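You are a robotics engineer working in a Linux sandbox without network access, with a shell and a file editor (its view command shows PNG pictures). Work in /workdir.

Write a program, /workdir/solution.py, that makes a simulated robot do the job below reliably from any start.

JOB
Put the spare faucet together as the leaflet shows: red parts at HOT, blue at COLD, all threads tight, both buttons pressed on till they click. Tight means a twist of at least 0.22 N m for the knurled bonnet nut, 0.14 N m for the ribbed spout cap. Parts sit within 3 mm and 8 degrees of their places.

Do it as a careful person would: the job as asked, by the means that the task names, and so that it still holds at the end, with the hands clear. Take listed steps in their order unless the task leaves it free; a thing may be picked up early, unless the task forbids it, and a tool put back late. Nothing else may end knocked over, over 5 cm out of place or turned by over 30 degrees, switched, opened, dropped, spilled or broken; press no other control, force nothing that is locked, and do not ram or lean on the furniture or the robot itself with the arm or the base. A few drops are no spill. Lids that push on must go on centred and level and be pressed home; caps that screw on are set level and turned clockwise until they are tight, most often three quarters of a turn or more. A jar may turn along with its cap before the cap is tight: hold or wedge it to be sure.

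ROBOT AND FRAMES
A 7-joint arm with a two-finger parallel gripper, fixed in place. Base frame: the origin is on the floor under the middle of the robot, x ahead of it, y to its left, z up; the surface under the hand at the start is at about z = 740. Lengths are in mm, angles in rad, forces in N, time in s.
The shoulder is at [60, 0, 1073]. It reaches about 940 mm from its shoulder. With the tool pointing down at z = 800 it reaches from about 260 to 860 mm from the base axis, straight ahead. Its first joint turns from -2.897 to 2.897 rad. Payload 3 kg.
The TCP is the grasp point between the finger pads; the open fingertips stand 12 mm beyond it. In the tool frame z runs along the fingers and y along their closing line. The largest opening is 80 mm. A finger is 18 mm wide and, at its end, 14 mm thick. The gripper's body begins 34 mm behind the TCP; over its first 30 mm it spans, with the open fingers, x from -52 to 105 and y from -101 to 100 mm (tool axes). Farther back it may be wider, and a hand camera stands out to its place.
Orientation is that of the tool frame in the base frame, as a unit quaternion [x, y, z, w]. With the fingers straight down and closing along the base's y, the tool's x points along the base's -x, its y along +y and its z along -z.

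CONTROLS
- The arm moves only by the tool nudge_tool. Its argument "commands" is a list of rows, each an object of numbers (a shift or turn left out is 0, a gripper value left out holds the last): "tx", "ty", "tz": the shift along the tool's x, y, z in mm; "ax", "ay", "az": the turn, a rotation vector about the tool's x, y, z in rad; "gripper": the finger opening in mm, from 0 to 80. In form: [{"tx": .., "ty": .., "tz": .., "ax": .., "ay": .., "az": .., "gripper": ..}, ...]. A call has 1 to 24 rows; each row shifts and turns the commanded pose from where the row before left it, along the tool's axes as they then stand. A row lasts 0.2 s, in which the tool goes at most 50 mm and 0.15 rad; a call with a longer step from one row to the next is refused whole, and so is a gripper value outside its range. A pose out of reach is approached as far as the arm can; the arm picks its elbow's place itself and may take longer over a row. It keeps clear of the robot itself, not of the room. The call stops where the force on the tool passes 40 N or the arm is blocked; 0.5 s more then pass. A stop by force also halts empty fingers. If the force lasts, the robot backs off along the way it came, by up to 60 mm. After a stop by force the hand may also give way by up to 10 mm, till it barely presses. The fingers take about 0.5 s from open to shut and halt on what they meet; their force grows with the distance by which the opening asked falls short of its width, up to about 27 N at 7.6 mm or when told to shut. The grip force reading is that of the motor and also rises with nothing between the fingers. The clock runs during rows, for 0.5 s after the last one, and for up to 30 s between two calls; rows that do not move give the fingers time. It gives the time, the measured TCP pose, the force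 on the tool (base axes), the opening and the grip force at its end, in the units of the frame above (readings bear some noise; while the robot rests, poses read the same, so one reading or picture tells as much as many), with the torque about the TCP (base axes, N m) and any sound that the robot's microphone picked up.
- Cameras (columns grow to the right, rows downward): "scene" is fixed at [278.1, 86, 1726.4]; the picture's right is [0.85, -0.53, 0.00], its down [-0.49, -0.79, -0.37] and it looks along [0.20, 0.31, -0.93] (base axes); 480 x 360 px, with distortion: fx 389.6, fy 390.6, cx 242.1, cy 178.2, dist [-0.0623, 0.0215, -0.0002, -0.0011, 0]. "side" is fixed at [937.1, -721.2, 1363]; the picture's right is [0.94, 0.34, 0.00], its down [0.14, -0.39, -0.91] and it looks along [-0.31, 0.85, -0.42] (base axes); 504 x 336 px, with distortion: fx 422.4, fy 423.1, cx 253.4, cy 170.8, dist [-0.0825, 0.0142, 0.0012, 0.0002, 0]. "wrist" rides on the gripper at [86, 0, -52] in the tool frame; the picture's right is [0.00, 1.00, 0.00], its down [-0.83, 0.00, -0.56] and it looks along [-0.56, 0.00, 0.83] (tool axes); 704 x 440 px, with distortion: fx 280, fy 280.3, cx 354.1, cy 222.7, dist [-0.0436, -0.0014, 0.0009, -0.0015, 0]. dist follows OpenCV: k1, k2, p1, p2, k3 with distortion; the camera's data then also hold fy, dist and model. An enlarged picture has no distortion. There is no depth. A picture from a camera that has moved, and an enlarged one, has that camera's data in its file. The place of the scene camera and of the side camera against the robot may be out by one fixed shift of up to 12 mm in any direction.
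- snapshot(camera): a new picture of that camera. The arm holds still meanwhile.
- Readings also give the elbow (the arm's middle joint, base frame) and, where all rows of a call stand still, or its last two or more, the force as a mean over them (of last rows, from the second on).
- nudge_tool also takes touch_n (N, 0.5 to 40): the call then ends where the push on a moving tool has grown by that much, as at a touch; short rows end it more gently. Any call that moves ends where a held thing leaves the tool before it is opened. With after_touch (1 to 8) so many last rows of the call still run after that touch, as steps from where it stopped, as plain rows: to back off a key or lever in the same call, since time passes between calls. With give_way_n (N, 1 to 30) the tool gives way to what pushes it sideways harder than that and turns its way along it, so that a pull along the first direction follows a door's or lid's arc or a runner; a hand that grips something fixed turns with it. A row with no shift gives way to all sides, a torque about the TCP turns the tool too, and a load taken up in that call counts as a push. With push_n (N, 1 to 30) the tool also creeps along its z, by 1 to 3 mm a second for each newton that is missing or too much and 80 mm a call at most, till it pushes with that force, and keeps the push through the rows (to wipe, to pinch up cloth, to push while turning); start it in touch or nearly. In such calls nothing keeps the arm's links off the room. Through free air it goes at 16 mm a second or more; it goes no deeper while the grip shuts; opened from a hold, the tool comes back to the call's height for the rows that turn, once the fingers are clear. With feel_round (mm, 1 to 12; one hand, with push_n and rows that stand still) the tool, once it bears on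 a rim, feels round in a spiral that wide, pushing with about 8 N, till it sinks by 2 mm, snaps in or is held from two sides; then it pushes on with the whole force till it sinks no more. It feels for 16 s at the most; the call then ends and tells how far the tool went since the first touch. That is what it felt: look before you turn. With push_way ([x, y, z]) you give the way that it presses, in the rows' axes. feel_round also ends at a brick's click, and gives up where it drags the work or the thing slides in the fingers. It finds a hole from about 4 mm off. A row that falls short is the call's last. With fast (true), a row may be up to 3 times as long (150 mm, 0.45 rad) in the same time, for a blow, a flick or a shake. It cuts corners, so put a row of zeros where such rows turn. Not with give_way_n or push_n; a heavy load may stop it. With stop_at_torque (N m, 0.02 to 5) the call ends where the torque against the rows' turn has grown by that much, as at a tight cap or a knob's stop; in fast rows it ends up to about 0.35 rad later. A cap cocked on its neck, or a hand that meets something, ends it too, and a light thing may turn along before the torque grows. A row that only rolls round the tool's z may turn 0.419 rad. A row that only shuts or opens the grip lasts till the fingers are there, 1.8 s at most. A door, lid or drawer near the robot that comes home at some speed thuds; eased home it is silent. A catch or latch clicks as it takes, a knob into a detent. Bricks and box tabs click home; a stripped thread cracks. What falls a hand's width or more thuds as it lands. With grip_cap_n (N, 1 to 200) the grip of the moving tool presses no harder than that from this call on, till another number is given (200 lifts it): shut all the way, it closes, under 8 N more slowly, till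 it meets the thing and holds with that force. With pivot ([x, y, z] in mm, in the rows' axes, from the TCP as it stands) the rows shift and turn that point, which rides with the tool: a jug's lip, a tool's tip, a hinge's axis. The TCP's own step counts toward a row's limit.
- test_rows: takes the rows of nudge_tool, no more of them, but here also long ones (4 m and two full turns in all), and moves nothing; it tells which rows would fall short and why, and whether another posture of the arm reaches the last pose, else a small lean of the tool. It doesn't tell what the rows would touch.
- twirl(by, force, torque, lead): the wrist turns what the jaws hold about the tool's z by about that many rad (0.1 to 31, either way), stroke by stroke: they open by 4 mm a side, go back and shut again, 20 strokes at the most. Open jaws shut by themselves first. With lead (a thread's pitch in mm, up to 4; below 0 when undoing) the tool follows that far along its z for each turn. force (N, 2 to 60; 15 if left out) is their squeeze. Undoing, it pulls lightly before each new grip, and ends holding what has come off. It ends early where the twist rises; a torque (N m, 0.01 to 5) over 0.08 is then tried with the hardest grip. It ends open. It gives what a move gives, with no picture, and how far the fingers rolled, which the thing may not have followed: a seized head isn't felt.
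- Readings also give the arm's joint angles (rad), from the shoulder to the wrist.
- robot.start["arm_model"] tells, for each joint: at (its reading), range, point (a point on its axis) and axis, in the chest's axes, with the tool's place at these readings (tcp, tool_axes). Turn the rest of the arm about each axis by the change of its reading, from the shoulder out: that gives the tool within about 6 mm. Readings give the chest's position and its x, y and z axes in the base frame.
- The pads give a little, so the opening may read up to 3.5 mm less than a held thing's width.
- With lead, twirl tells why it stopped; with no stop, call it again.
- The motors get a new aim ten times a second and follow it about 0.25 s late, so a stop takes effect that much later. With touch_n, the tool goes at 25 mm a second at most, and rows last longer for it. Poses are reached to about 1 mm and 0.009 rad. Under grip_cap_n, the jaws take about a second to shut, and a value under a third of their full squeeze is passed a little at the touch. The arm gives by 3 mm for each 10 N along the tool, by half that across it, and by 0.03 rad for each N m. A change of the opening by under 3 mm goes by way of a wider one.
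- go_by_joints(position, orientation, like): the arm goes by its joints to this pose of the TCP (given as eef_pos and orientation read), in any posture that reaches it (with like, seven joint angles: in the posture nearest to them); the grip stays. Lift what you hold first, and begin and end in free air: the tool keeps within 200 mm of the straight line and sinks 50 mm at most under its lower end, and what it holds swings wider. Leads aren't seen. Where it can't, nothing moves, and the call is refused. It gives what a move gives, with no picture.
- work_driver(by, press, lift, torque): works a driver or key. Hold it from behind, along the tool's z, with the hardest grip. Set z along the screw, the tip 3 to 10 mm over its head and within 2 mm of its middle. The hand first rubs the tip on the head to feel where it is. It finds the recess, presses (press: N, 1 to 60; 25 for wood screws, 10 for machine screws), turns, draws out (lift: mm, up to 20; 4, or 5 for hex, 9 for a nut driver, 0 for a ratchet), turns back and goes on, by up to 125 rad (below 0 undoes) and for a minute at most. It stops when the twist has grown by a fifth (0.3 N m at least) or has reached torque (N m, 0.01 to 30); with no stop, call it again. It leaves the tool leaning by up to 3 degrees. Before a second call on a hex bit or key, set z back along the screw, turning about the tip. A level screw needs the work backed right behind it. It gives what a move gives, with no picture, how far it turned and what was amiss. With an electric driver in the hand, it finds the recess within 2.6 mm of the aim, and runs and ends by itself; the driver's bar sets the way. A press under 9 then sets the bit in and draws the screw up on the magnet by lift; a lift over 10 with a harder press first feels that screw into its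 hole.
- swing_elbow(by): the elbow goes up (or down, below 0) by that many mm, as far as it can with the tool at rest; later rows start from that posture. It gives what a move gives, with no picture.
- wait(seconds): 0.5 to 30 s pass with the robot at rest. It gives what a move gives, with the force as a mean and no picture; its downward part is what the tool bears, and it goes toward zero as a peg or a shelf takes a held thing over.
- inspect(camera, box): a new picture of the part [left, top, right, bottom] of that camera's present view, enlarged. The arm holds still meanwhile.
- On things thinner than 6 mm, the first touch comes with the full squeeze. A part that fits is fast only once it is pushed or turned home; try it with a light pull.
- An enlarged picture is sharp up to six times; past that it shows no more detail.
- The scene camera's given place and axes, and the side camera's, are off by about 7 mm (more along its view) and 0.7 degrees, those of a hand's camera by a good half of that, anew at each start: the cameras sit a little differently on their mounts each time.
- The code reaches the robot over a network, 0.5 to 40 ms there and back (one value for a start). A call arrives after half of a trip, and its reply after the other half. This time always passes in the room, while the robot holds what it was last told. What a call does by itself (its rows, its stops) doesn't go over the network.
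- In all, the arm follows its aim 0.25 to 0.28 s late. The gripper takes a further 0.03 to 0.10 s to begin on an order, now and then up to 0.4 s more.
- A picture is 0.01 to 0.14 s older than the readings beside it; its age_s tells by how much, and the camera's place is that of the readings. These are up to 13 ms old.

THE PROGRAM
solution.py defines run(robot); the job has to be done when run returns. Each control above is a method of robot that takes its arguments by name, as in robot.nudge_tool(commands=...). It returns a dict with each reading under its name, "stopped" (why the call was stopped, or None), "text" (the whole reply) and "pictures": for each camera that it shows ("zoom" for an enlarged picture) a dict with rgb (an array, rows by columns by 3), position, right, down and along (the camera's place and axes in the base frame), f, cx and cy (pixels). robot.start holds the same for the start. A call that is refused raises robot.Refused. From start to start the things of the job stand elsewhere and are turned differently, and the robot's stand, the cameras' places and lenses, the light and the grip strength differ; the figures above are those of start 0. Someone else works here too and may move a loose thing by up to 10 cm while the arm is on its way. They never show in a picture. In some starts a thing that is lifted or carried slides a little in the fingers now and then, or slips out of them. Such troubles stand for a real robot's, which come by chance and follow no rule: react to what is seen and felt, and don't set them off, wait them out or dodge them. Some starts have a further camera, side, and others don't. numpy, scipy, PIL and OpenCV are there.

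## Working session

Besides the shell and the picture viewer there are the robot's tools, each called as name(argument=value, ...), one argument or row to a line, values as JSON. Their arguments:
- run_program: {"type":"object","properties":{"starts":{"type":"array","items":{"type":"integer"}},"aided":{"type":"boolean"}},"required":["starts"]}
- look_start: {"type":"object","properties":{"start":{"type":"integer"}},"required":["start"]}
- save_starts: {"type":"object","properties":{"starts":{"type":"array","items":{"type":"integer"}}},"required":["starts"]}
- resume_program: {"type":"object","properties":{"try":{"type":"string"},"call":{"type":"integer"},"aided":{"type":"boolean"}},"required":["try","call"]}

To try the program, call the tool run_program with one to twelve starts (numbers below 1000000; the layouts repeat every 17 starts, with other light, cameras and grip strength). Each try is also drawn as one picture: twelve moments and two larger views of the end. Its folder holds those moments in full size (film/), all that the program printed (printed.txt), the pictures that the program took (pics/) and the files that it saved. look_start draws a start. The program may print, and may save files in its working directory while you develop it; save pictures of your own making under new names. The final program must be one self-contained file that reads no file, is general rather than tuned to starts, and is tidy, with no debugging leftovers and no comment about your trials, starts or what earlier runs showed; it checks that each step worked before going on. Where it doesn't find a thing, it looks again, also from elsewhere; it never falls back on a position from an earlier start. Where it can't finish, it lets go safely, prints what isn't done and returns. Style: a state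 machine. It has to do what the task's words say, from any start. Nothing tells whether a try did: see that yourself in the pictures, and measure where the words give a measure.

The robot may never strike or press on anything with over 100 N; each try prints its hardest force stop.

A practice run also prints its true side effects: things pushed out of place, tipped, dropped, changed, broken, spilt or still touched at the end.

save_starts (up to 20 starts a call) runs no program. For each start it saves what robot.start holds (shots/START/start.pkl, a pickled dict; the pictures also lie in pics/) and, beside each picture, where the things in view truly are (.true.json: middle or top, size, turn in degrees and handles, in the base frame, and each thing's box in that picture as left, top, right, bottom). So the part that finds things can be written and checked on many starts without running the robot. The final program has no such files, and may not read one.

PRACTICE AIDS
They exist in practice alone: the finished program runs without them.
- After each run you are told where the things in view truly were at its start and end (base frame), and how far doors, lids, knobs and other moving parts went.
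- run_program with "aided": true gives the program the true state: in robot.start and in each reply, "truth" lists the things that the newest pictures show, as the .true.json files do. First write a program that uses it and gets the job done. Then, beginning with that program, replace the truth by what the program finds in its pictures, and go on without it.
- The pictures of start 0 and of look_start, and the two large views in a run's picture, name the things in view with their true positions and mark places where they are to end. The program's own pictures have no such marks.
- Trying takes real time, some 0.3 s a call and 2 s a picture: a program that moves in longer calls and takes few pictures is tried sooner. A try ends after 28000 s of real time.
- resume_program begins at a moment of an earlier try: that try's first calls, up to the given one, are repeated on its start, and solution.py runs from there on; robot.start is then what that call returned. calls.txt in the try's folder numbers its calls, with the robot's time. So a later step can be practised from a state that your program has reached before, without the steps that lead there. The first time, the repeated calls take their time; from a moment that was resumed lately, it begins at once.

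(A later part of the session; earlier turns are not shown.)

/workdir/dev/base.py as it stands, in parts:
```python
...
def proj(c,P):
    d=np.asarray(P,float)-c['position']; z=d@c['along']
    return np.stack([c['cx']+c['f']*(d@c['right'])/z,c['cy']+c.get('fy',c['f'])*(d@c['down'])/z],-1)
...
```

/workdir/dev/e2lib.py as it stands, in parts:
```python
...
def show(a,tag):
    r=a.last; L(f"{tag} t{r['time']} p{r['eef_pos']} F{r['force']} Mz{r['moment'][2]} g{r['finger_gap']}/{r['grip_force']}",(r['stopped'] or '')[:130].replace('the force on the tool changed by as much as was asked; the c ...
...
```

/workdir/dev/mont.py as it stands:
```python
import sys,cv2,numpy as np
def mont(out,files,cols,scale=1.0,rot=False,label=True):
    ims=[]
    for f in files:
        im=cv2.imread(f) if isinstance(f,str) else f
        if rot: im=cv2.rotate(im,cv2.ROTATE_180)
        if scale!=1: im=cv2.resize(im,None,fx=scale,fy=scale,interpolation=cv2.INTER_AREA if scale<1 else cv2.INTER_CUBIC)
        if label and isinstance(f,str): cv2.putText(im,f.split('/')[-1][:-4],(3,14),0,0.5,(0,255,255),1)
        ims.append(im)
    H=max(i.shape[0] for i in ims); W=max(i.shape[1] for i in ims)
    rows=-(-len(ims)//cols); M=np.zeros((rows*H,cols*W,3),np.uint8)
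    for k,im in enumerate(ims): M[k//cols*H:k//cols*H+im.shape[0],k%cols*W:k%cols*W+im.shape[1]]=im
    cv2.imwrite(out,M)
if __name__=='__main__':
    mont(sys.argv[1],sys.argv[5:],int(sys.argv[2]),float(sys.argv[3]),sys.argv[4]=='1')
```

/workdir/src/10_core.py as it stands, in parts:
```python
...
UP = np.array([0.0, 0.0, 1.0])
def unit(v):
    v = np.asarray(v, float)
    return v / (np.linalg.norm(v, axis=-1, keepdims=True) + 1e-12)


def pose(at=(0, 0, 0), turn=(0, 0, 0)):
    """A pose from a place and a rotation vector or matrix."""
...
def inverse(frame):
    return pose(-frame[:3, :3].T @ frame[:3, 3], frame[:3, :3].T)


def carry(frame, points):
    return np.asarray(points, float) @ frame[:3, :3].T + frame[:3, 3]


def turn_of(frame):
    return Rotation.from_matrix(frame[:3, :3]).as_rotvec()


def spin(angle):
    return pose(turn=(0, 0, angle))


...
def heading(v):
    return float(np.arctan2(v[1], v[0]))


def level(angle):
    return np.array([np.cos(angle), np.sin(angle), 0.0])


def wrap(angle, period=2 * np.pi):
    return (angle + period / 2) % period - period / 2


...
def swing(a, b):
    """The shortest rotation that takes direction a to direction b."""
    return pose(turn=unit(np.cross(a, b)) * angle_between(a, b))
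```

View /workdir/view/a.png

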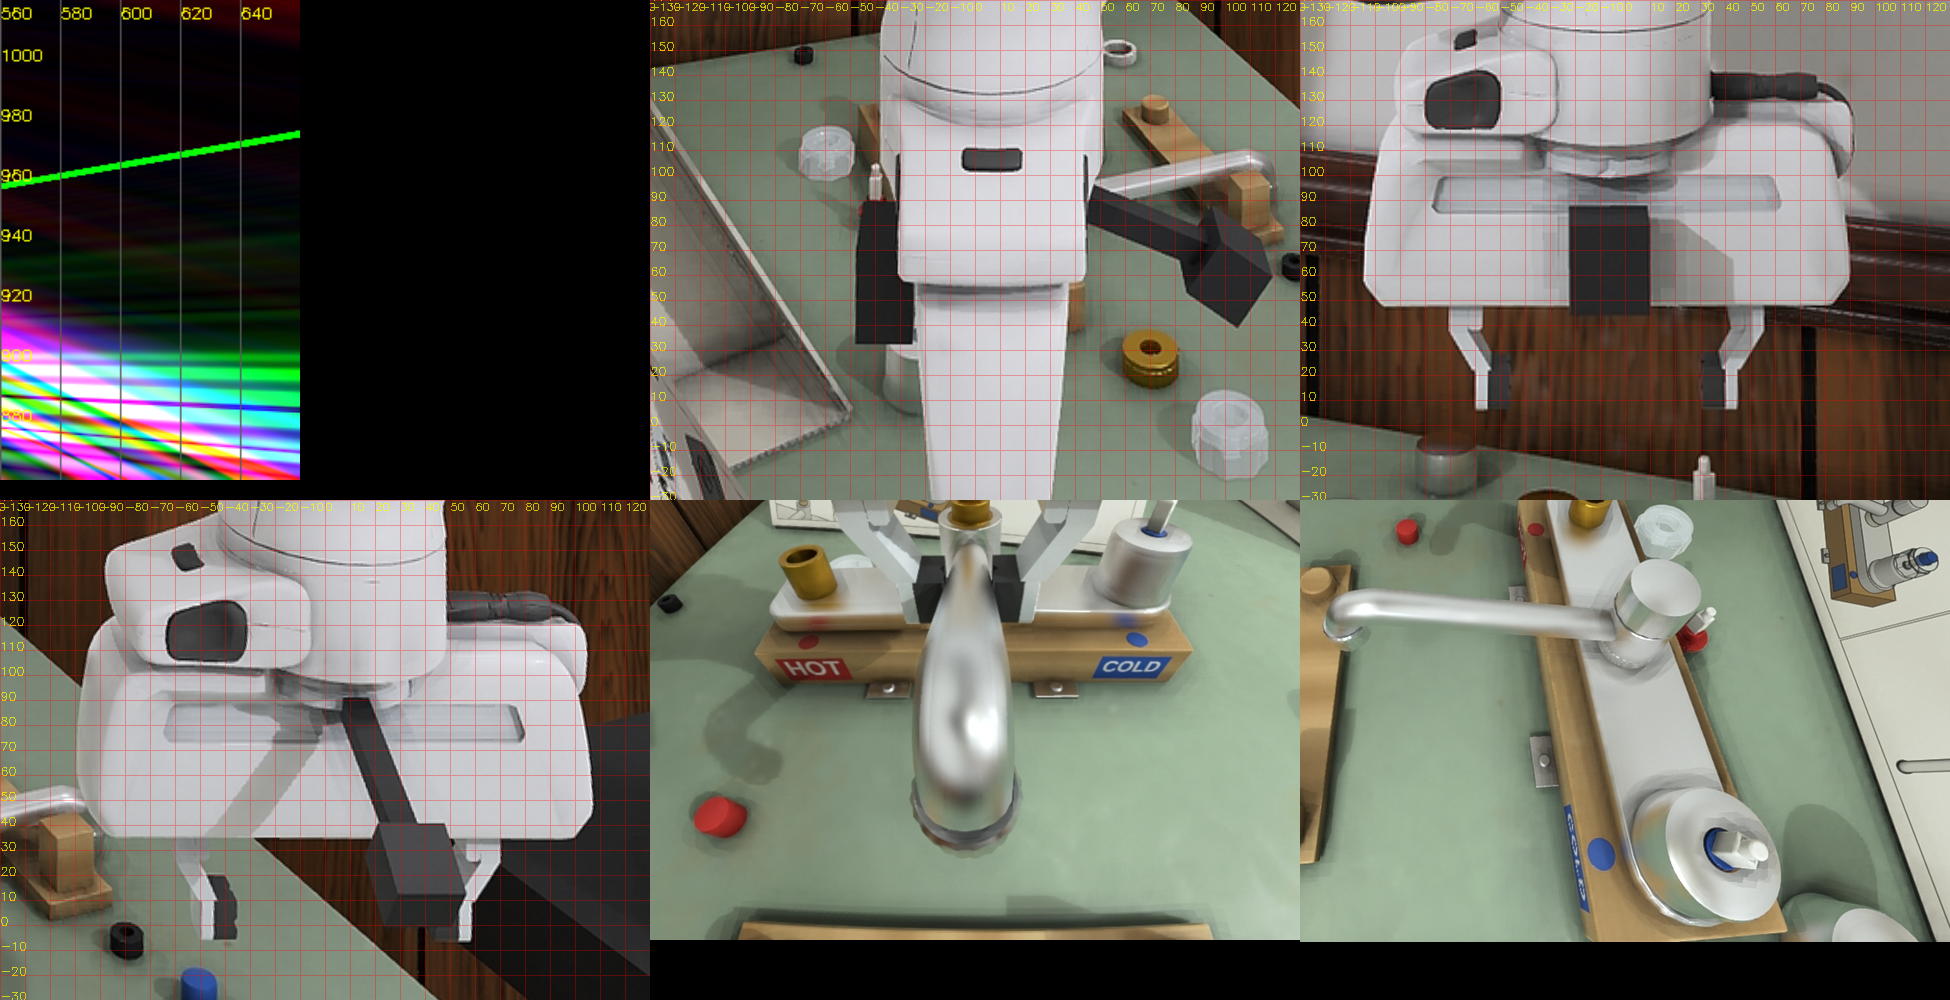

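```bash
cd /workdir; cat > dev/m4.py <<'E'
exec(open('/workdir/dev/meas.py').read())
for cam in ('wrist','scene'):
  rows=[]
  for i in range(34):
    s=pickle.load(open(f'shots/{i}/start.pkl','rb')); im=s['pictures'][cam]['rgb'].astype(np.float32)+4
    l=np.log(cv2.GaussianBlur(im,(0,0),1)); g=l[...,1]-(l[...,0]+l[...,2])/2; y=l[...,0]-l[...,2]
    m=(g>0.09)&(abs(y)<0.35)&(im[...,1]>50); w=(g<0.06)&(abs(y)<0.2)&(im[...,1]>150)
    n=(im-cv2.GaussianBlur(im,(0,0),1.5))[...,1][cv2.erode(m.astype(np.uint8),np.ones((9,9)))>0]
    rows.append([np.median(g[m]),np.median(y[m]),np.median(im[...,1][m]),np.median(g[w]),np.median(y[w]),1.48*np.median(abs(n)),m.mean()])
  rows=np.array(rows); print(cam,'tableG tableY bright whiteG whiteY noise share\n',np.percentile(rows,[0,10,50,90,100],axis=0),rows.argmin(0),rows.argmax(0))
E
python3 dev/m4.py
```

```text
wrist tableG tableY bright whiteG whiteY noise share
 [[  0.104  -0.066 117.     -0.003  -0.061   0.81    0.12 ]
 [  0.108   0.02  130.      0.002   0.004   0.856   0.144]
 [  0.125   0.071 152.      0.012   0.06    0.943   0.306]
 [  0.138   0.18  171.4     0.026   0.139   1.055   0.389]
 [  0.154   0.198 179.      0.048   0.168   1.244   0.466]] [29  3 24 29  3 24  6] [28 24  7 28 24 12 25]
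scene tableG tableY bright whiteG whiteY noise share
 [[  0.105  -0.068 109.     -0.004  -0.095   0.959   0.155]
 [  0.111   0.017 123.6    -0.     -0.004   0.986   0.186]
 [  0.127   0.08  142.5     0.011   0.049   1.066   0.263]
 [  0.141   0.152 156.4     0.021   0.102   1.219   0.342]
 [  0.147   0.197 195.      0.034   0.144   1.267   0.413]] [30  0  1 30  0 25  1] [28 25  4 28 25 33 24]
```

```bash
cd /workdir; cat >> src/10_core.py <<'E'


def spaced(low, high, gap):
    """Values from low to high, at most gap apart."""
    return np.linspace(low, high, max(2, int(np.ceil((high - low) / gap)) + 1))


def ring_of(radius, gap):
    """Unit vectors round the z axis, about gap apart at this radius."""
    angles = np.linspace(0, 2 * np.pi, max(6, 2 * int(np.pi * radius / gap)), endpoint=False)
    return np.stack([np.cos(angles), np.sin(angles), 0 * angles], 1)


def joined(groups):
    """Stacks a list of equally long tuples of arrays, column by column."""
    return [np.concatenate(column) for column in zip(*groups)]
E
cat > src/20_shapes.py <<'E'


# -------------------------------------------------------------------- shapes

GREEN, WHITE, BLACK, RED, BLUE, BRASS, WOOD, OTHER, UNSEEN = range(9)
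NO_POINTS = np.zeros((0, 3))


class Drum:
    """A cylinder or tube round its z axis; rims are the (radius, z) of the circles that show."""

    def __init__(self, radius, low, high, tint=OTHER, rims=(), bore=0.0, sides=True, frame=None):
        self.radius, self.low, self.high, self.tint = radius, low, high, tint
        self.rims, self.bore, self.sides = rims, bore, sides
        self.frame = pose() if frame is None else frame

    def distance(self, points):
        out = np.hypot(points[..., 0], points[..., 1])
        across = np.maximum(out - self.radius, self.bore - out) if self.bore else out - self.radius
        along = np.maximum(self.low - points[..., 2], points[..., 2] - self.high)
        return (np.hypot(np.maximum(across, 0), np.maximum(along, 0))
                + np.minimum(np.maximum(across, along), 0))

    def edges(self, eye, gap):
        """Points and tangents of the rims, and of the outline as seen from eye."""
        lines = [(NO_POINTS, NO_POINTS)]
        for radius, z in self.rims:
            spokes = ring_of(radius, gap)
            lines.append((spokes * radius + UP * z, spokes[:, [1, 0, 2]] * [-1, 1, 0]))
        away = np.hypot(eye[0], eye[1])
        if self.sides and away > 1.5 * self.radius:
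            slant = away / np.linalg.norm(eye)
            heights = spaced(self.low + 1, self.high - 1, gap / max(slant, 0.1))[:, None] * UP
            for side in (-1, 1):
                spoke = level(heading(eye) + side * np.arccos(self.radius / away))
                lines.append((heights + spoke * self.radius, 0 * heights + UP))
        return joined(lines)

    def skin(self, gap, inset=0.0):
        """Points and normals all over the outside."""
        spokes = ring_of(self.radius, gap)
        bands = [(spokes * self.radius + UP * z, spokes)
                 for z in spaced(self.low + inset, self.high - inset, gap)]
        for radius in spaced(self.bore + inset, self.radius - inset, gap):
            spokes = ring_of(radius, gap)
            bands.append((spokes * radius + UP * self.low, 0 * spokes - UP))
            bands.append((spokes * radius + UP * self.high, 0 * spokes + UP))
        return joined(bands)


class Block:
    """A box between the given bounds."""

    def __init__(self, xs, ys, zs, tint=OTHER, lines=False, frame=None):
        self.bounds = np.sort(np.array([xs, ys, zs], float))
        self.tint, self.lines = tint, lines
        self.frame = pose() if frame is None else frame

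    def distance(self, points):
        out = np.maximum(self.bounds[:, 0] - points, points - self.bounds[:, 1])
        return np.linalg.norm(np.maximum(out, 0), axis=-1) + np.minimum(out.max(-1), 0)

    @staticmethod
    def lattice(values):
        return np.stack(np.meshgrid(*values), -1).reshape(-1, 3)

    def edges(self, eye, gap):
        lines = [(NO_POINTS, NO_POINTS)]
        for axis in range(3) if self.lines else ():
            points = self.lattice([spaced(low + 1, high - 1, gap) if k == axis else (low, high)
                                   for k, (low, high) in enumerate(self.bounds)])
            lines.append((points, 0 * points + np.eye(3)[axis]))
        return joined(lines)

    def skin(self, gap, inset=0.0):
        faces = []
        for axis in range(3):
            for sign, end in zip((-1, 1), self.bounds[axis]):
                points = self.lattice([[end] if k == axis else spaced(low + inset, high - inset, gap)
                                       for k, (low, high) in enumerate(self.bounds)])
                faces.append((points, 0 * points + sign * np.eye(3)[axis]))
        return joined(faces)


class Shape:
    """A rigid thing made of drums and blocks."""

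    def __init__(self, *pieces):
        self.pieces = pieces
        self.into = [inverse(piece.frame) for piece in pieces]
        hull = self.gather(lambda piece: piece.skin(8.0 if isinstance(piece, Drum) else 1e4))[0]
        self.middle = (hull.min(0) + hull.max(0)) / 2
        self.size = np.linalg.norm(hull - self.middle, axis=1).max()
        self.hull = hull

    def gather(self, sample):
        return joined([(carry(piece.frame, points), ways @ piece.frame[:3, :3].T)
                       for piece in self.pieces for points, ways in [sample(piece)]])

    def distance(self, points):
        return np.min([piece.distance(carry(into, points))
                       for piece, into in zip(self.pieces, self.into)], axis=0)

    def edges(self, eye, gap):
        def sample(piece):
            return piece.edges(carry(inverse(piece.frame), eye), gap)
        return self.gather(sample)

    def hides(self, points, eye):
        """Which of the points cannot be seen from eye because this shape is in the way."""
        ways = unit(eye - points)
        nearest = np.maximum(((self.middle - points) * ways).sum(1), 0)
        near = np.linalg.norm(points + ways * nearest[:, None] - self.middle, axis=1) < self.size
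        hidden = np.zeros(len(points), bool)
        if near.any():
            steps = np.r_[0.7, 1.5, 2.5, np.arange(4, 2 * self.size + 4, max(2.0, self.size / 15))]
            steps = steps + np.maximum(nearest[near, None] - self.size, 0)
            path = points[near, None] + ways[near, None] * steps[..., None]
            hidden[near] = self.distance(path).min(1) < -0.55
        return hidden

    @cached_property
    def skin(self):
        return self.gather(lambda piece: piece.skin(4.0))[0]

    @cached_property
    def spots(self):
        """Surface points with their normals and tints."""
        gap = float(np.clip(self.size / 6, 2.0, 4.0))
        return joined([(carry(piece.frame, points), normals @ piece.frame[:3, :3].T,
                        np.full(len(points), piece.tint))
                       for piece in self.pieces for points, normals in [piece.skin(gap, 1.4)]])


def pipe(start, end, radius, tint, sides=True):
    way = np.subtract(end, start)
    return Drum(radius, 0, np.linalg.norm(way), tint, sides=sides, frame=pose(start) @ swing(UP, way))
E
cat > src/25_parts.py <<'E'


# ------------------------------------------------------------------- the kit
# A part's origin is the middle of its underside. The faucet's origin is on the table
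# under the middle post, with x away from the labels and y along the row of posts.

VALVE_SPAN = 101.6
VALVE_TOP = 65.3
DOT_AHEAD, DOT_HEIGHT = 36.0, 30.0

SEAT = Shape(Drum(8.7, 0, 10, BLACK, [(8.5, 0.3), (8.5, 9.7), (4.0, 10)], bore=4.0))
NUT = Shape(Drum(17.7, 0, 14, BRASS, [(17.7, 0.3), (17.4, 13.6), (7.0, 14)], bore=7.0))
BELL = Shape(Drum(22.5, 3, 29, WHITE, bore=7.3),
             Drum(21.2, 29, 31.3, WHITE, [(21.2, 31.3), (7.3, 33)], bore=7.3, sides=False),
             Drum(24.0, 0, 3, OTHER, [(23.9, 0.3)], bore=20.5, sides=False))
KNOB = Shape(Drum(19.5, 15, 21.5, WHITE, [(19.3, 21.3), (9.8, 21.3)], bore=9.5),
             Drum(22.0, 0, 15, WHITE, bore=6.0, sides=False))
DIVERTER = Shape(Drum(6.0, 0, 8.5, BRASS, [(5.7, 0.3), (5.8, 8.2)]),
                 Drum(4.0, 8.5, 15.5, BRASS),
                 Drum(6.0, 15.5, 30, BRASS, [(5.8, 15.8), (5.7, 29.7)]))
RING = Shape(Drum(17.0, 0, 9, WHITE, [(16.8, 0.3), (16.8, 8.6), (12.6, 8.6), (12.5, 0.3)], bore=12.4))
CAP = Shape(Drum(16.9, 0, 19.5, WHITE, [(16.7, 0.3)]),
            Drum(15.9, 19.5, 21.5, WHITE, [(15.9, 21.3)], sides=False))

TUBE_START, TUBE_END = np.array([16.1, 0, 14.7]), np.array([134.3, 0, 54.8])
NOZZLE = pose((153.0, 0, 29.0))
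SPOUT = Shape(Drum(17.0, 0, 30, WHITE, [(16.8, 0.3), (16.8, 29.6), (12.6, 29.7)], bore=12.4),
              pipe(TUBE_START, TUBE_END, 9.0, WHITE),
              pipe(TUBE_END, (148.0, 0, 51.5), 9.0, WHITE, sides=False),
              pipe((148.0, 0, 51.5), (153.0, 0, 41.0), 9.0, WHITE, sides=False),
              Drum(11.0, 0, 12, WHITE, [(10.8, 0.3), (10.8, 11.7)], frame=NOZZLE))


def cartridge_shape(tint):
    return Shape(Drum(8.7, 0, 11, tint, [(8.4, 0.4)]),
                 Drum(12.5, 11, 14, tint, [(12.3, 11.2), (12.3, 13.8)], sides=False),
                 Drum(6.5, 14, 23.5, tint, [(6.3, 23.3)]),
                 Drum(4.6, 23.5, 39, WHITE, sides=False),
                 Drum(3.0, 39, 46.5, WHITE, [(2.7, 46.0)]))


def button_shape(tint):
    return Shape(Drum(9.0, 0, 13.5, tint, [(8.7, 0.4), (8.7, 13.2)]))


def valve_pieces(side):
    post = Drum(13.5, 44, VALVE_TOP, BRASS, [(13.3, VALVE_TOP - 0.2), (9.2, VALVE_TOP - 0.8)],
                bore=9.1, frame=pose((0, side * VALVE_SPAN, 0)))
    dot = Drum(6.5, DOT_HEIGHT - 0.3, DOT_HEIGHT, OTHER, [(6.55, DOT_HEIGHT)], sides=False,
               frame=pose((-DOT_AHEAD, side * VALVE_SPAN, 0)))
    deck_end = Drum(26.0, 29, 44, WHITE, sides=False, frame=post.frame)
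    return post, dot, deck_end


BODY = Shape(Block((-46, 38), (-135, 135), (0, 29.5), WOOD),
             Block((-26, 26), (-VALVE_SPAN, VALVE_SPAN), (29, 44), WHITE),
             Drum(12.0, 44, 82.5, BRASS),
             Drum(10.0, 82.5, 91.5, BRASS, [(9.8, 91.2), (6.4, 90.8)], bore=6.4),
             *valve_pieces(-1), *valve_pieces(1))
E
sed -i '1i from functools import cached_property, lru_cache\n' src/10_core.py
cat > src/30_view.py <<'E'


# ------------------------------------------------------------------ pictures

TABLE_GREEN, TABLE_YELLOW = 0.115, 0.02


def remap(image, pixels, how=cv2.INTER_LINEAR, outside=0):
    pixels = np.asarray(pixels, np.float32)
    grid = pixels.reshape(-1, pixels.shape[-2], 2)
    if not grid.size:
        return np.zeros(pixels.shape[:-1] + image.shape[2:], image.dtype)
    out = cv2.remap(image, grid, None, how, borderValue=outside)
    return out.reshape(pixels.shape[:-1] + image.shape[2:])


def hues(rgb):
    """Greenness, yellowness and brightness of each pixel; shade hardly changes the first two."""
    smooth = cv2.GaussianBlur(rgb.astype(np.float32), (0, 0), 0.9)
    red, green, blue = np.log(smooth + 4).transpose(2, 0, 1)
    return green - (red + blue) / 2, red - blue, smooth.max(2)


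class Camera:
    """What is known of a camera beyond its own data: its mounting error and its colour cast."""

    def __init__(self):
        self.error = pose()
        self.cast = np.array([0.01, 0.05])

    def balance(self, rgb):
        green, yellow, bright = hues(rgb)
        table = (green > 0.08) & (abs(yellow) < 0.35) & (bright > 50)
        if table.mean() > 0.05:
            self.cast = np.array([np.median(green[table]) - TABLE_GREEN,
                                  np.median(yellow[table]) - TABLE_YELLOW])


class View:
    """One picture, free of distortion, with its camera; screens are things known to block it."""

    def __init__(self, picture, camera):
        self.camera, self.screens = camera, []
        self.rgb, self.focal = picture["rgb"], picture["f"]
        self.centre = np.array([picture["cx"], picture["cy"]])
        if np.any(picture.get("dist", 0)):
            ideal = np.array([[self.focal, 0, self.centre[0]], [0, self.focal, self.centre[1]], [0, 0, 1]])
            real = ideal.copy()
            real[1, 1] = picture["fy"]
            self.rgb = cv2.undistort(self.rgb, real, np.array(picture["dist"], float), None, ideal)
        axes = np.array([picture["right"], picture["down"], picture["along"]]).T
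        self.told = pose(picture["position"], Rotation.from_matrix(axes).as_matrix())
        self.extent = np.array(self.rgb.shape[1::-1])
        self.ridge_maps = {}

    @property
    def frame(self):
        return self.told @ self.camera.error

    @property
    def eye(self):
        return self.frame[:3, 3]

    def project(self, points):
        local = carry(inverse(self.frame), points)
        return self.centre + self.focal * local[..., :2] / np.maximum(local[..., 2:], 1e-3)

    def rays(self, pixels):
        flat = (np.asarray(pixels, float) - self.centre) / self.focal
        return unit(np.concatenate([flat, np.ones_like(flat[..., :1])], -1) @ self.frame[:3, :3].T)

    def on_level(self, pixels, z):
        rays = self.rays(pixels)
        return self.eye + rays * (z - self.eye[2]) / np.minimum(rays[..., 2:], -1e-3)

    def scale(self, point):
        """Pixels per mm at this point."""
        return self.focal / max(carry(inverse(self.frame), point)[2], 1.0)

    def shows(self, pixels, border=2.0):
        return np.all((pixels >= border) & (pixels <= self.extent - 1 - border), axis=-1)

    @cached_property
    def lab(self):
        return cv2.GaussianBlur(cv2.cvtColor(self.rgb.astype(np.float32) / 255, cv2.COLOR_RGB2Lab), (0, 0), 0.7)

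    @cached_property
    def tints(self):
        green, yellow, bright = hues(self.rgb)
        green, yellow = green - self.camera.cast[0], yellow - self.camera.cast[1]
        redder = yellow / 2 - green
        tints = np.full(green.shape, OTHER, np.uint8)
        grey = (abs(yellow) < 0.3) & (green > -0.08)
        table = grey & (green > 0.058)
        usual = np.median(bright[table]) if table.mean() > 0.05 else 140.0
        tints[grey & (bright > 0.45 * usual)] = WHITE
        tints[table] = GREEN
        tints[(yellow > 0.4) & (redder > 0.08) & (redder < 0.55)] = WOOD
        tints[(yellow > 0.75) & (redder < 0.55) & (green > 0.14 + 0.06 * yellow)] = BRASS
        tints[(bright < 0.42 * usual) & (abs(yellow) < 0.4) & (abs(green) < 0.085)] = BLACK
        tints[(redder > 0.55) & (green < -0.22) & (yellow > 0.45)] = RED
        tints[(yellow < -0.5) & (redder < -0.12)] = BLUE
        return tints

    def tints_at(self, points):
        return remap(self.tints, self.project(points), cv2.INTER_NEAREST, UNSEEN)

    def in_sight(self, points, things):
        """Which points are in the picture and behind none of the (shape, pose) pairs."""
        seen = self.shows(self.project(points))
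        for shape, frame in [*things, *self.screens]:
            back = inverse(frame)
            seen[seen] = ~shape.hides(carry(back, points[seen]), carry(back, self.eye))
        return seen

    def outline(self, shape, frame, others=(), gap=1.5):
        """The visible edge points of a shape, their pixels and the normals in the picture."""
        points, tangents = shape.edges(carry(inverse(frame), self.eye), gap)
        points, tangents = carry(frame, points), tangents @ frame[:3, :3].T
        seen = self.in_sight(points, [(shape, frame), *others])
        points, tangents = points[seen], tangents[seen]
        pixels = self.project(points)
        normals = unit(self.project(points + 0.1 * tangents) - pixels)[:, ::-1] * [1, -1]
        return points, pixels, normals

    def nearest_edges(self, pixels, normals, reach):
        """For each pixel the offset along its normal to a sharp edge, and how clear that is (0 to 1)."""
        steps = np.arange(-np.ceil(reach) - 4, np.ceil(reach) + 4.1, 0.5)
        lines = pixels[:, None] + steps[:, None] * normals[:, None]
        along = normals[:, None, ::-1] * [1, -1]
        profile = sum(remap(self.lab, np.clip(lines + k * along, 0, self.extent - 1)) for k in (-1.5, 0, 1.5)) / 3
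        slope = np.linalg.norm(profile[:, 2:] - profile[:, :-2], axis=2)
        here, before, after = slope[:, 6:-6], slope[:, 5:-7], slope[:, 7:-5]
        rise = np.maximum(here - np.minimum(slope[:, :-12], slope[:, 12:]) - 0.3, 0)
        clear = rise / (rise + 0.7) * (here >= before) * (here > after)
        steps = steps[7:-7]
        best = np.arange(len(pixels)), (clear * np.exp(-(steps / reach) ** 2)).argmax(1)
        bend = np.minimum(before[best] - 2 * here[best] + after[best], -1e-6)
        return steps[best[1]] + np.clip(0.25 * (before[best] - after[best]) / bend, -0.5, 0.5), clear[best]

    def ridges(self, shrink):
        """Edge maps for eight directions, of the picture made smaller by a whole factor."""
        if shrink not in self.ridge_maps:
            lab = cv2.blur(self.lab, (2 * (shrink // 2) + 1,) * 2)[::shrink, ::shrink]
            down, across = np.gradient(lab, axis=(0, 1))
            xx, xy, yy = ((a * b).sum(2) for a, b in ((across, across), (across, down), (down, down)))
            slopes = [np.sqrt(np.maximum(c * c * xx + 2 * c * s * xy + s * s * yy, 0))
                      for c, s, _ in (level(k * np.pi / 8).tolist() for k in range(8))]
            maps = []
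            for k in range(8):
                excess = np.maximum(slopes[k] - 1.5 * slopes[k - 4] - 0.3, 0)
                edge = excess / (excess + 1.5)
                maps.append(cv2.GaussianBlur(edge, (0, 0), 0.6) - 0.6 * cv2.GaussianBlur(edge, (0, 0), 2.5))
            self.ridge_maps[shrink] = np.array(maps)
        return self.ridge_maps[shrink]


# ------------------------------------------------------------------- fitting

ON_TABLE = (5, 5, 0, 0, 0, 0)
LYING = (5, 5, 0.3, 0.01, 0.01, 0.3)
ANYHOW = (5, 5, 5, 0.2, 0.2, 0.2)


def matches(view, shape, frame, reach, others=()):
    """Edge points of a shape, the way that each should move, how far (mm), and how sure that is."""
    points, pixels, normals = view.outline(shape, frame, others)
    scale = view.scale(carry(frame, shape.middle))
    if not len(points):
        return points, points, np.zeros(0), np.zeros(0)
    reach = max(reach * scale, 1.3)
    offsets, clear = view.nearest_edges(pixels, normals, reach)
    rates = np.stack([((view.project(points + 0.1 * axis) - pixels) * normals).sum(1) / 0.1
                      for axis in np.eye(3)], 1)
    sure = clear / (1 + (2 * offsets / reach) ** 2) ** 2
    return points, unit(rates), offsets / np.linalg.norm(rates, axis=1), sure


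def fit(views, shape, frame, slack, reach=2.0, others=(), axes=None, prior=None):
    """Moves a shape onto its edges. slack: how far it may shift along and turn about the
    axes of the pose axes (by default the world's, at its middle) from the pose prior."""
    prior = frame if prior is None else prior
    axes = pose(carry(prior, shape.middle)) if axes is None else axes
    slack, back = np.asarray(slack, float), inverse(axes)
    first = back @ frame @ inverse(prior) @ axes
    change = np.r_[first[:3, 3], turn_of(first)] * (slack > 0)
    for shrink in (1, 0.8, 0.6, 0.45, 0.3, 0.2, 0):
        frame = axes @ pose(change[:3], change[3:]) @ back @ prior
        normal, pull = np.eye(6), -change / np.maximum(slack, 1e-9)
        for view in views:
            points, ways, misses, sure = matches(view, shape, frame, max(reach * shrink, 0.5), others)
            points, ways = carry(back, points) - change[:3], ways @ axes[:3, :3]
            rates = np.hstack([ways, np.cross(points, ways)]) * slack
            error = 0.2 + 0.5 / view.scale(carry(frame, shape.middle))
            normal += rates.T @ (rates * sure[:, None]) / error ** 2
            pull += rates.T @ (misses * sure) / error ** 2
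        change = change + slack * np.linalg.solve(normal, pull)
    return axes @ pose(change[:3], change[3:]) @ back @ prior


def edge_share(view, shape, frame, others=()):
    """The share of a shape's edges that the picture bears out; None if it hardly shows them."""
    points, pixels, normals = view.outline(shape, frame, others)
    if len(points) < 15:
        return None
    allowed = 0.6 + 0.3 * view.scale(carry(frame, shape.middle))
    offsets, clear = view.nearest_edges(pixels, normals, 1.3 * allowed)
    return float(np.mean(np.minimum(1.3 * clear, 1) / (1 + (offsets / allowed) ** 4)))


def tint_share(view, shape, frame, others=(), facing=0.8):
    """The share of a shape's upper side that has the right tint. (Upright chrome mirrors the table.)"""
    points, normals, tints = shape.spots
    wanted = (normals @ frame[2, :3] > np.where(tints == WHITE, 0.8, facing)) & (tints != OTHER)
    points, tints = carry(frame, points[wanted]), tints[wanted]
    seen = view.in_sight(points, [(shape, frame), *others])
    return float(np.mean(view.tints_at(points[seen]) == tints[seen])) if seen.sum() > 4 else 0.0


def likeness(views, shape, frame, others=()):
    """How well the pictures bear out a shape at this pose, from 0 to 1."""
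    shares = [(edge_share(view, shape, frame, others), view) for view in views]
    scores = [share * min(1.0, 0.2 + tint_share(view, shape, frame, others, 0.5))
              for share, view in shares if share is not None]
    return float(np.mean(scores)) if scores else 0.0


def sweep(view, shape, frame, shifts, others=()):
    """A quick edge score of the shape for each of many small shifts."""
    middle = carry(frame, shape.middle)
    shrink = max(1, round(view.scale(middle) / 1.5))
    _, pixels, normals = view.outline(shape, frame, others, gap=max(2.0, shape.size / 25))
    if len(pixels) < 10:
        return np.zeros(len(shifts))
    maps = view.ridges(shrink)
    kinds = np.round(np.arctan2(normals[:, 1], normals[:, 0]) * 8 / np.pi).astype(int) % 8
    moved = pixels + (view.project(middle + shifts) - view.project(middle))[:, None]
    cells = np.round(np.clip(moved / shrink, 0, np.array(maps.shape[:0:-1]) - 1)).astype(int)
    return (maps[kinds, cells[..., 1], cells[..., 0]] * view.shows(moved)).mean(1)


def patch(radius, gap=1.0, ways=((1, 0, 0), (0, 1, 0))):
    """Shifts that fill a disc spanned by two directions."""
    steps = spaced(-radius, radius, gap)
    flat = np.stack(np.meshgrid(steps, steps), -1).reshape(-1, 2)
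    return flat[np.linalg.norm(flat, axis=1) <= radius + 0.01] @ np.asarray(ways, float)
E
cat > src/40_arm.py <<'E'


# ------------------------------------------------------------------- the arm

SHOULDER = np.array([60.0, 0.0, 1073.0])
FINGERS_DOWN = pose(turn=(0, np.pi, 0))
CAMERA_MOUNT = pose((86.3, 0, -51.5), (0, -0.597, 0)) @ spin(np.pi / 2)
TWIST_RANGE = (-1.85, 3.4)
PAD_MIDDLE, FINGERTIP = 3.2, 11.7


def tool_pose(at, yaw, pitch=0.0):
    """Fingers down, with the camera looking toward yaw; pitch leans the fingertips that way."""
    return pose(at) @ spin(yaw) @ pose(turn=(0, -pitch, 0)) @ FINGERS_DOWN


def bearing(point):
    return heading(np.asarray(point) - SHOULDER)


def attitude(tool):
    """A tool pose's lean (a rotation vector) and its yaw, unwound as the wrist would have it."""
    lean = swing(-UP, tool[:3, 2])
    yaw = heading(-(lean[:3, :3].T @ tool[:3, 0]))
    middle = bearing(tool[:3, 3]) + np.mean(TWIST_RANGE)
    return turn_of(lean), middle + wrap(yaw - middle)


def twist_of(tool):
    return attitude(tool)[1] - bearing(tool[:3, 3])


def glide(start, goal, step, turn):
    """Poses from start (left out) to goal, at most step mm and turn rad apart."""
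    (lean0, yaw0), (lean1, yaw1) = attitude(start), attitude(goal)
    shift = goal[:3, 3] - start[:3, 3]
    count = max(np.linalg.norm(shift) / step, 1.1 * np.hypot(np.linalg.norm(lean1 - lean0), yaw1 - yaw0) / turn, 1)
    return [pose(start[:3, 3] + k * shift, lean0 + k * (lean1 - lean0))
            @ spin(yaw0 + k * (yaw1 - yaw0)) @ FINGERS_DOWN
            for k in np.linspace(0, 1, int(np.ceil(count)) + 1)[1:]]


def stretch(tool):
    """The distance from the shoulder to the wrist that a tool pose needs."""
    axis = tool[:3, 2]
    back = SHOULDER - (tool[:3, 3] - 207 * axis)
    return float(np.linalg.norm(back - 88 * unit(back - axis * (back @ axis))))


@lru_cache(maxsize=None)
def finger_shapes(gap):
    inner = gap / 2
    return [Shape(Block((-8.8, 8.8), (side * inner, side * (inner + 13.5)), (-5.8, 7.5)),
                  Block((-5.0, 5.0), (side * inner, side * (inner + 13.5)), (7.5, FINGERTIP)),
                  Block((-9.5, 9.5), (side * (inner + 9), side * (inner + 20)), (-15, -5.8)),
                  Block((-10.5, 10.5), (side * (inner + 14), side * (inner + 26)), (-37, -15)))
            for side in (-1, 1)]


@lru_cache(maxsize=None)
def hand_points():
    """Points on the hand without its fingers: palm, the box behind it, camera and wrist."""
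    pieces = [(Block((-21, 21), (-101, 101), (-62, -35.5)), 8),
              (Block((-30, 30), (-104, 102), (-110, -62)), 20),
              (Block((-52, -28), (-17, 17), (-88, -39)), 9),
              (Block((-14, 14), (-14, 14), (-25, 4), frame=CAMERA_MOUNT), 8),
              (pipe((90, 0, -65), (30, 0, -95), 8, OTHER), 12),
              (Block((-39, 39), (-90, 95), (-160, -110)), 30),
              (Drum(52, -300, -160), 25)]
    return np.concatenate([carry(piece.frame, piece.skin(gap)[0]) for piece, gap in pieces])


class Arm:
    """The robot's controls in terms of poses, and its hand camera."""

    def __init__(self, robot):
        self.robot, self.reply = robot, robot.start
        self.camera, self.lens = Camera(), robot.start["pictures"]["wrist"]
        self.aim = self.tool
        self.sounds = []

    @property
    def tool(self):
        return pose(self.reply["eef_pos"], Rotation.from_quat(self.reply["orientation"]).as_matrix())

    @property
    def gap(self):
        return self.reply["finger_gap"]

    def call(self, control, **arguments):
        """Runs a control that gives readings; returns why it was stopped, if it was."""
        self.reply = getattr(self.robot, control)(**arguments)
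        if self.reply.get("heard"):
            self.sounds.append(str(self.reply["heard"]))
        return self.reply["stopped"]

    def nudge(self, rows, **options):
        """Runs any number of rows, and keeps track of the commanded pose."""
        for first in range(0, len(rows), 24):
            batch = rows[first:first + 24]
            stopped = self.call("nudge_tool", commands=batch, **options)
            for row in batch:
                self.aim = self.aim @ pose([row.get(k, 0) for k in ("tx", "ty", "tz")],
                                           [row.get(k, 0) for k in ("ax", "ay", "az")])
            if stopped or "push_n" in options:
                self.aim = self.tool
            if stopped:
                return stopped
        return None

    def move(self, *goals, step=45.0, gap=None, settle=0, **options):
        """Goes straight from goal to goal; returns why the move was stopped, if it was."""
        rows, last = [], self.aim
        for goal in goals:
            for frame in glide(last, goal, step, 0.14):
                change = inverse(last) @ frame
                values = [*change[:3, 3], *turn_of(change)]
                rows.append(dict(zip(("tx", "ty", "tz", "ax", "ay", "az"), map(float, values))))
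                last = frame
        if gap is not None:
            rows[0]["gripper"] = float(min(gap, 80))
        return self.nudge(rows + [{}] * settle, **options)

    def trim(self, goal, within=0.45, tries=4, **options):
        """Corrects the last of a move by the readings; returns why it was stopped, if it was."""
        for _ in range(tries):
            miss = inverse(self.tool) @ goal
            if np.linalg.norm(miss[:3, 3] * [1, 1, 0.5]) < within and np.linalg.norm(turn_of(miss)) < 0.012:
                break
            drift = inverse(self.aim) @ self.tool
            share = 1.0 if np.linalg.norm(drift[:3, 3]) > 1.5 else 0.7
            self.aim = self.aim @ pose(share * drift[:3, 3], 0.7 * turn_of(drift))
            stopped = self.move(goal, step=5.0, **options)
            if stopped:
                return stopped
        return None

    def grip(self, gap):
        return self.nudge([{"gripper": float(min(gap, 80))}])

    def view_of(self, picture):
        """The picture's axes are read more finely than the tool's, the tool's place more truly."""
        view = View(picture, self.camera)
        tool = pose(self.tool[:3, 3], (view.told @ inverse(CAMERA_MOUNT))[:3, :3])
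        view.told = tool @ CAMERA_MOUNT
        view.screens = [(finger, tool) for finger in finger_shapes(round(self.gap))]
        return view

    def snapshot(self):
        return self.view_of(self.robot.snapshot(camera="wrist")["pictures"]["wrist"])

    def look(self, point, radius):
        """An enlarged picture of what lies within radius of a point."""
        local = carry(inverse(self.tool @ CAMERA_MOUNT @ self.camera.error), point)
        extent = np.array(self.lens["rgb"].shape[1::-1])
        flat = local[:2] / max(local[2], 20.0)
        spot = (self.lens["f"] * flat * (1 + self.lens["dist"][0] * min(flat @ flat, 2.0))
                + [self.lens["cx"], self.lens["cy"]])
        half = self.lens["f"] * radius * np.sqrt(1 + flat[1] ** 2) / max(local[2], 20.0)
        half = np.clip(half / extent[1], 1 / 11, 1 / 2) * extent
        spot = np.clip(spot, half, extent - half)
        box = [int(round(v)) for v in (*(spot - half), *(spot + half))]
        return self.view_of(self.robot.inspect(camera="wrist", box=box)["pictures"]["zoom"])
E
cat > dev/lib.py <<'E'
import sys,pickle,glob,json,time,os
for _f in sorted(glob.glob('/workdir/src/[0-9]*.py')): exec(compile(open(_f).read(),_f,'exec'))
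sys.path.insert(0,'/workdir/dev')
from mont import mont
np.set_printoptions(precision=2,suppress=True,linewidth=200)
PAL=np.array([[90,160,90],[255,255,255],[0,0,0],[0,0,255],[255,60,0],[0,200,255],[60,100,150],[200,0,200],[60,60,60]],np.uint8)
def truth_of(i):
    T={}
    for c in ('scene','wrist','side'):
        for t in json.load(open(f'/workdir/shots/{i%17}/pics/000_{c}.true.json'))['things']: T[(t['name'],tuple(t['centre']))]=t
    return list(T.values())
def draw(view,things,im=None,col=(0,0,255),k=1):
    im=view.rgb[...,::-1].copy() if im is None else im
    for shape,frame in things:
        for u in view.outline(shape,frame,gap=1.2)[1]: cv2.circle(im,tuple(np.round(((u+.5)*k-.5)).astype(int)),0 if view.scale(frame[:3,3])*k<3 else 1,col,-1)
    return im
E
cat > dev/t1.py <<'E'
exec(open('/workdir/dev/lib.py').read())
ims=[]
for i in (3,24,28,29,6,12):
    s=pickle.load(open(f'shots/{i}/start.pkl','rb')); c=Camera(); c.balance(s['pictures']['wrist']['rgb']); v=View(s['pictures']['wrist'],c)
    ims+=[v.rgb[...,::-1].copy(),PAL[v.tints]]
mont('view/a.png',ims,4,0.68)
E
python3 dev/t1.py
```

```text
(no output)
```

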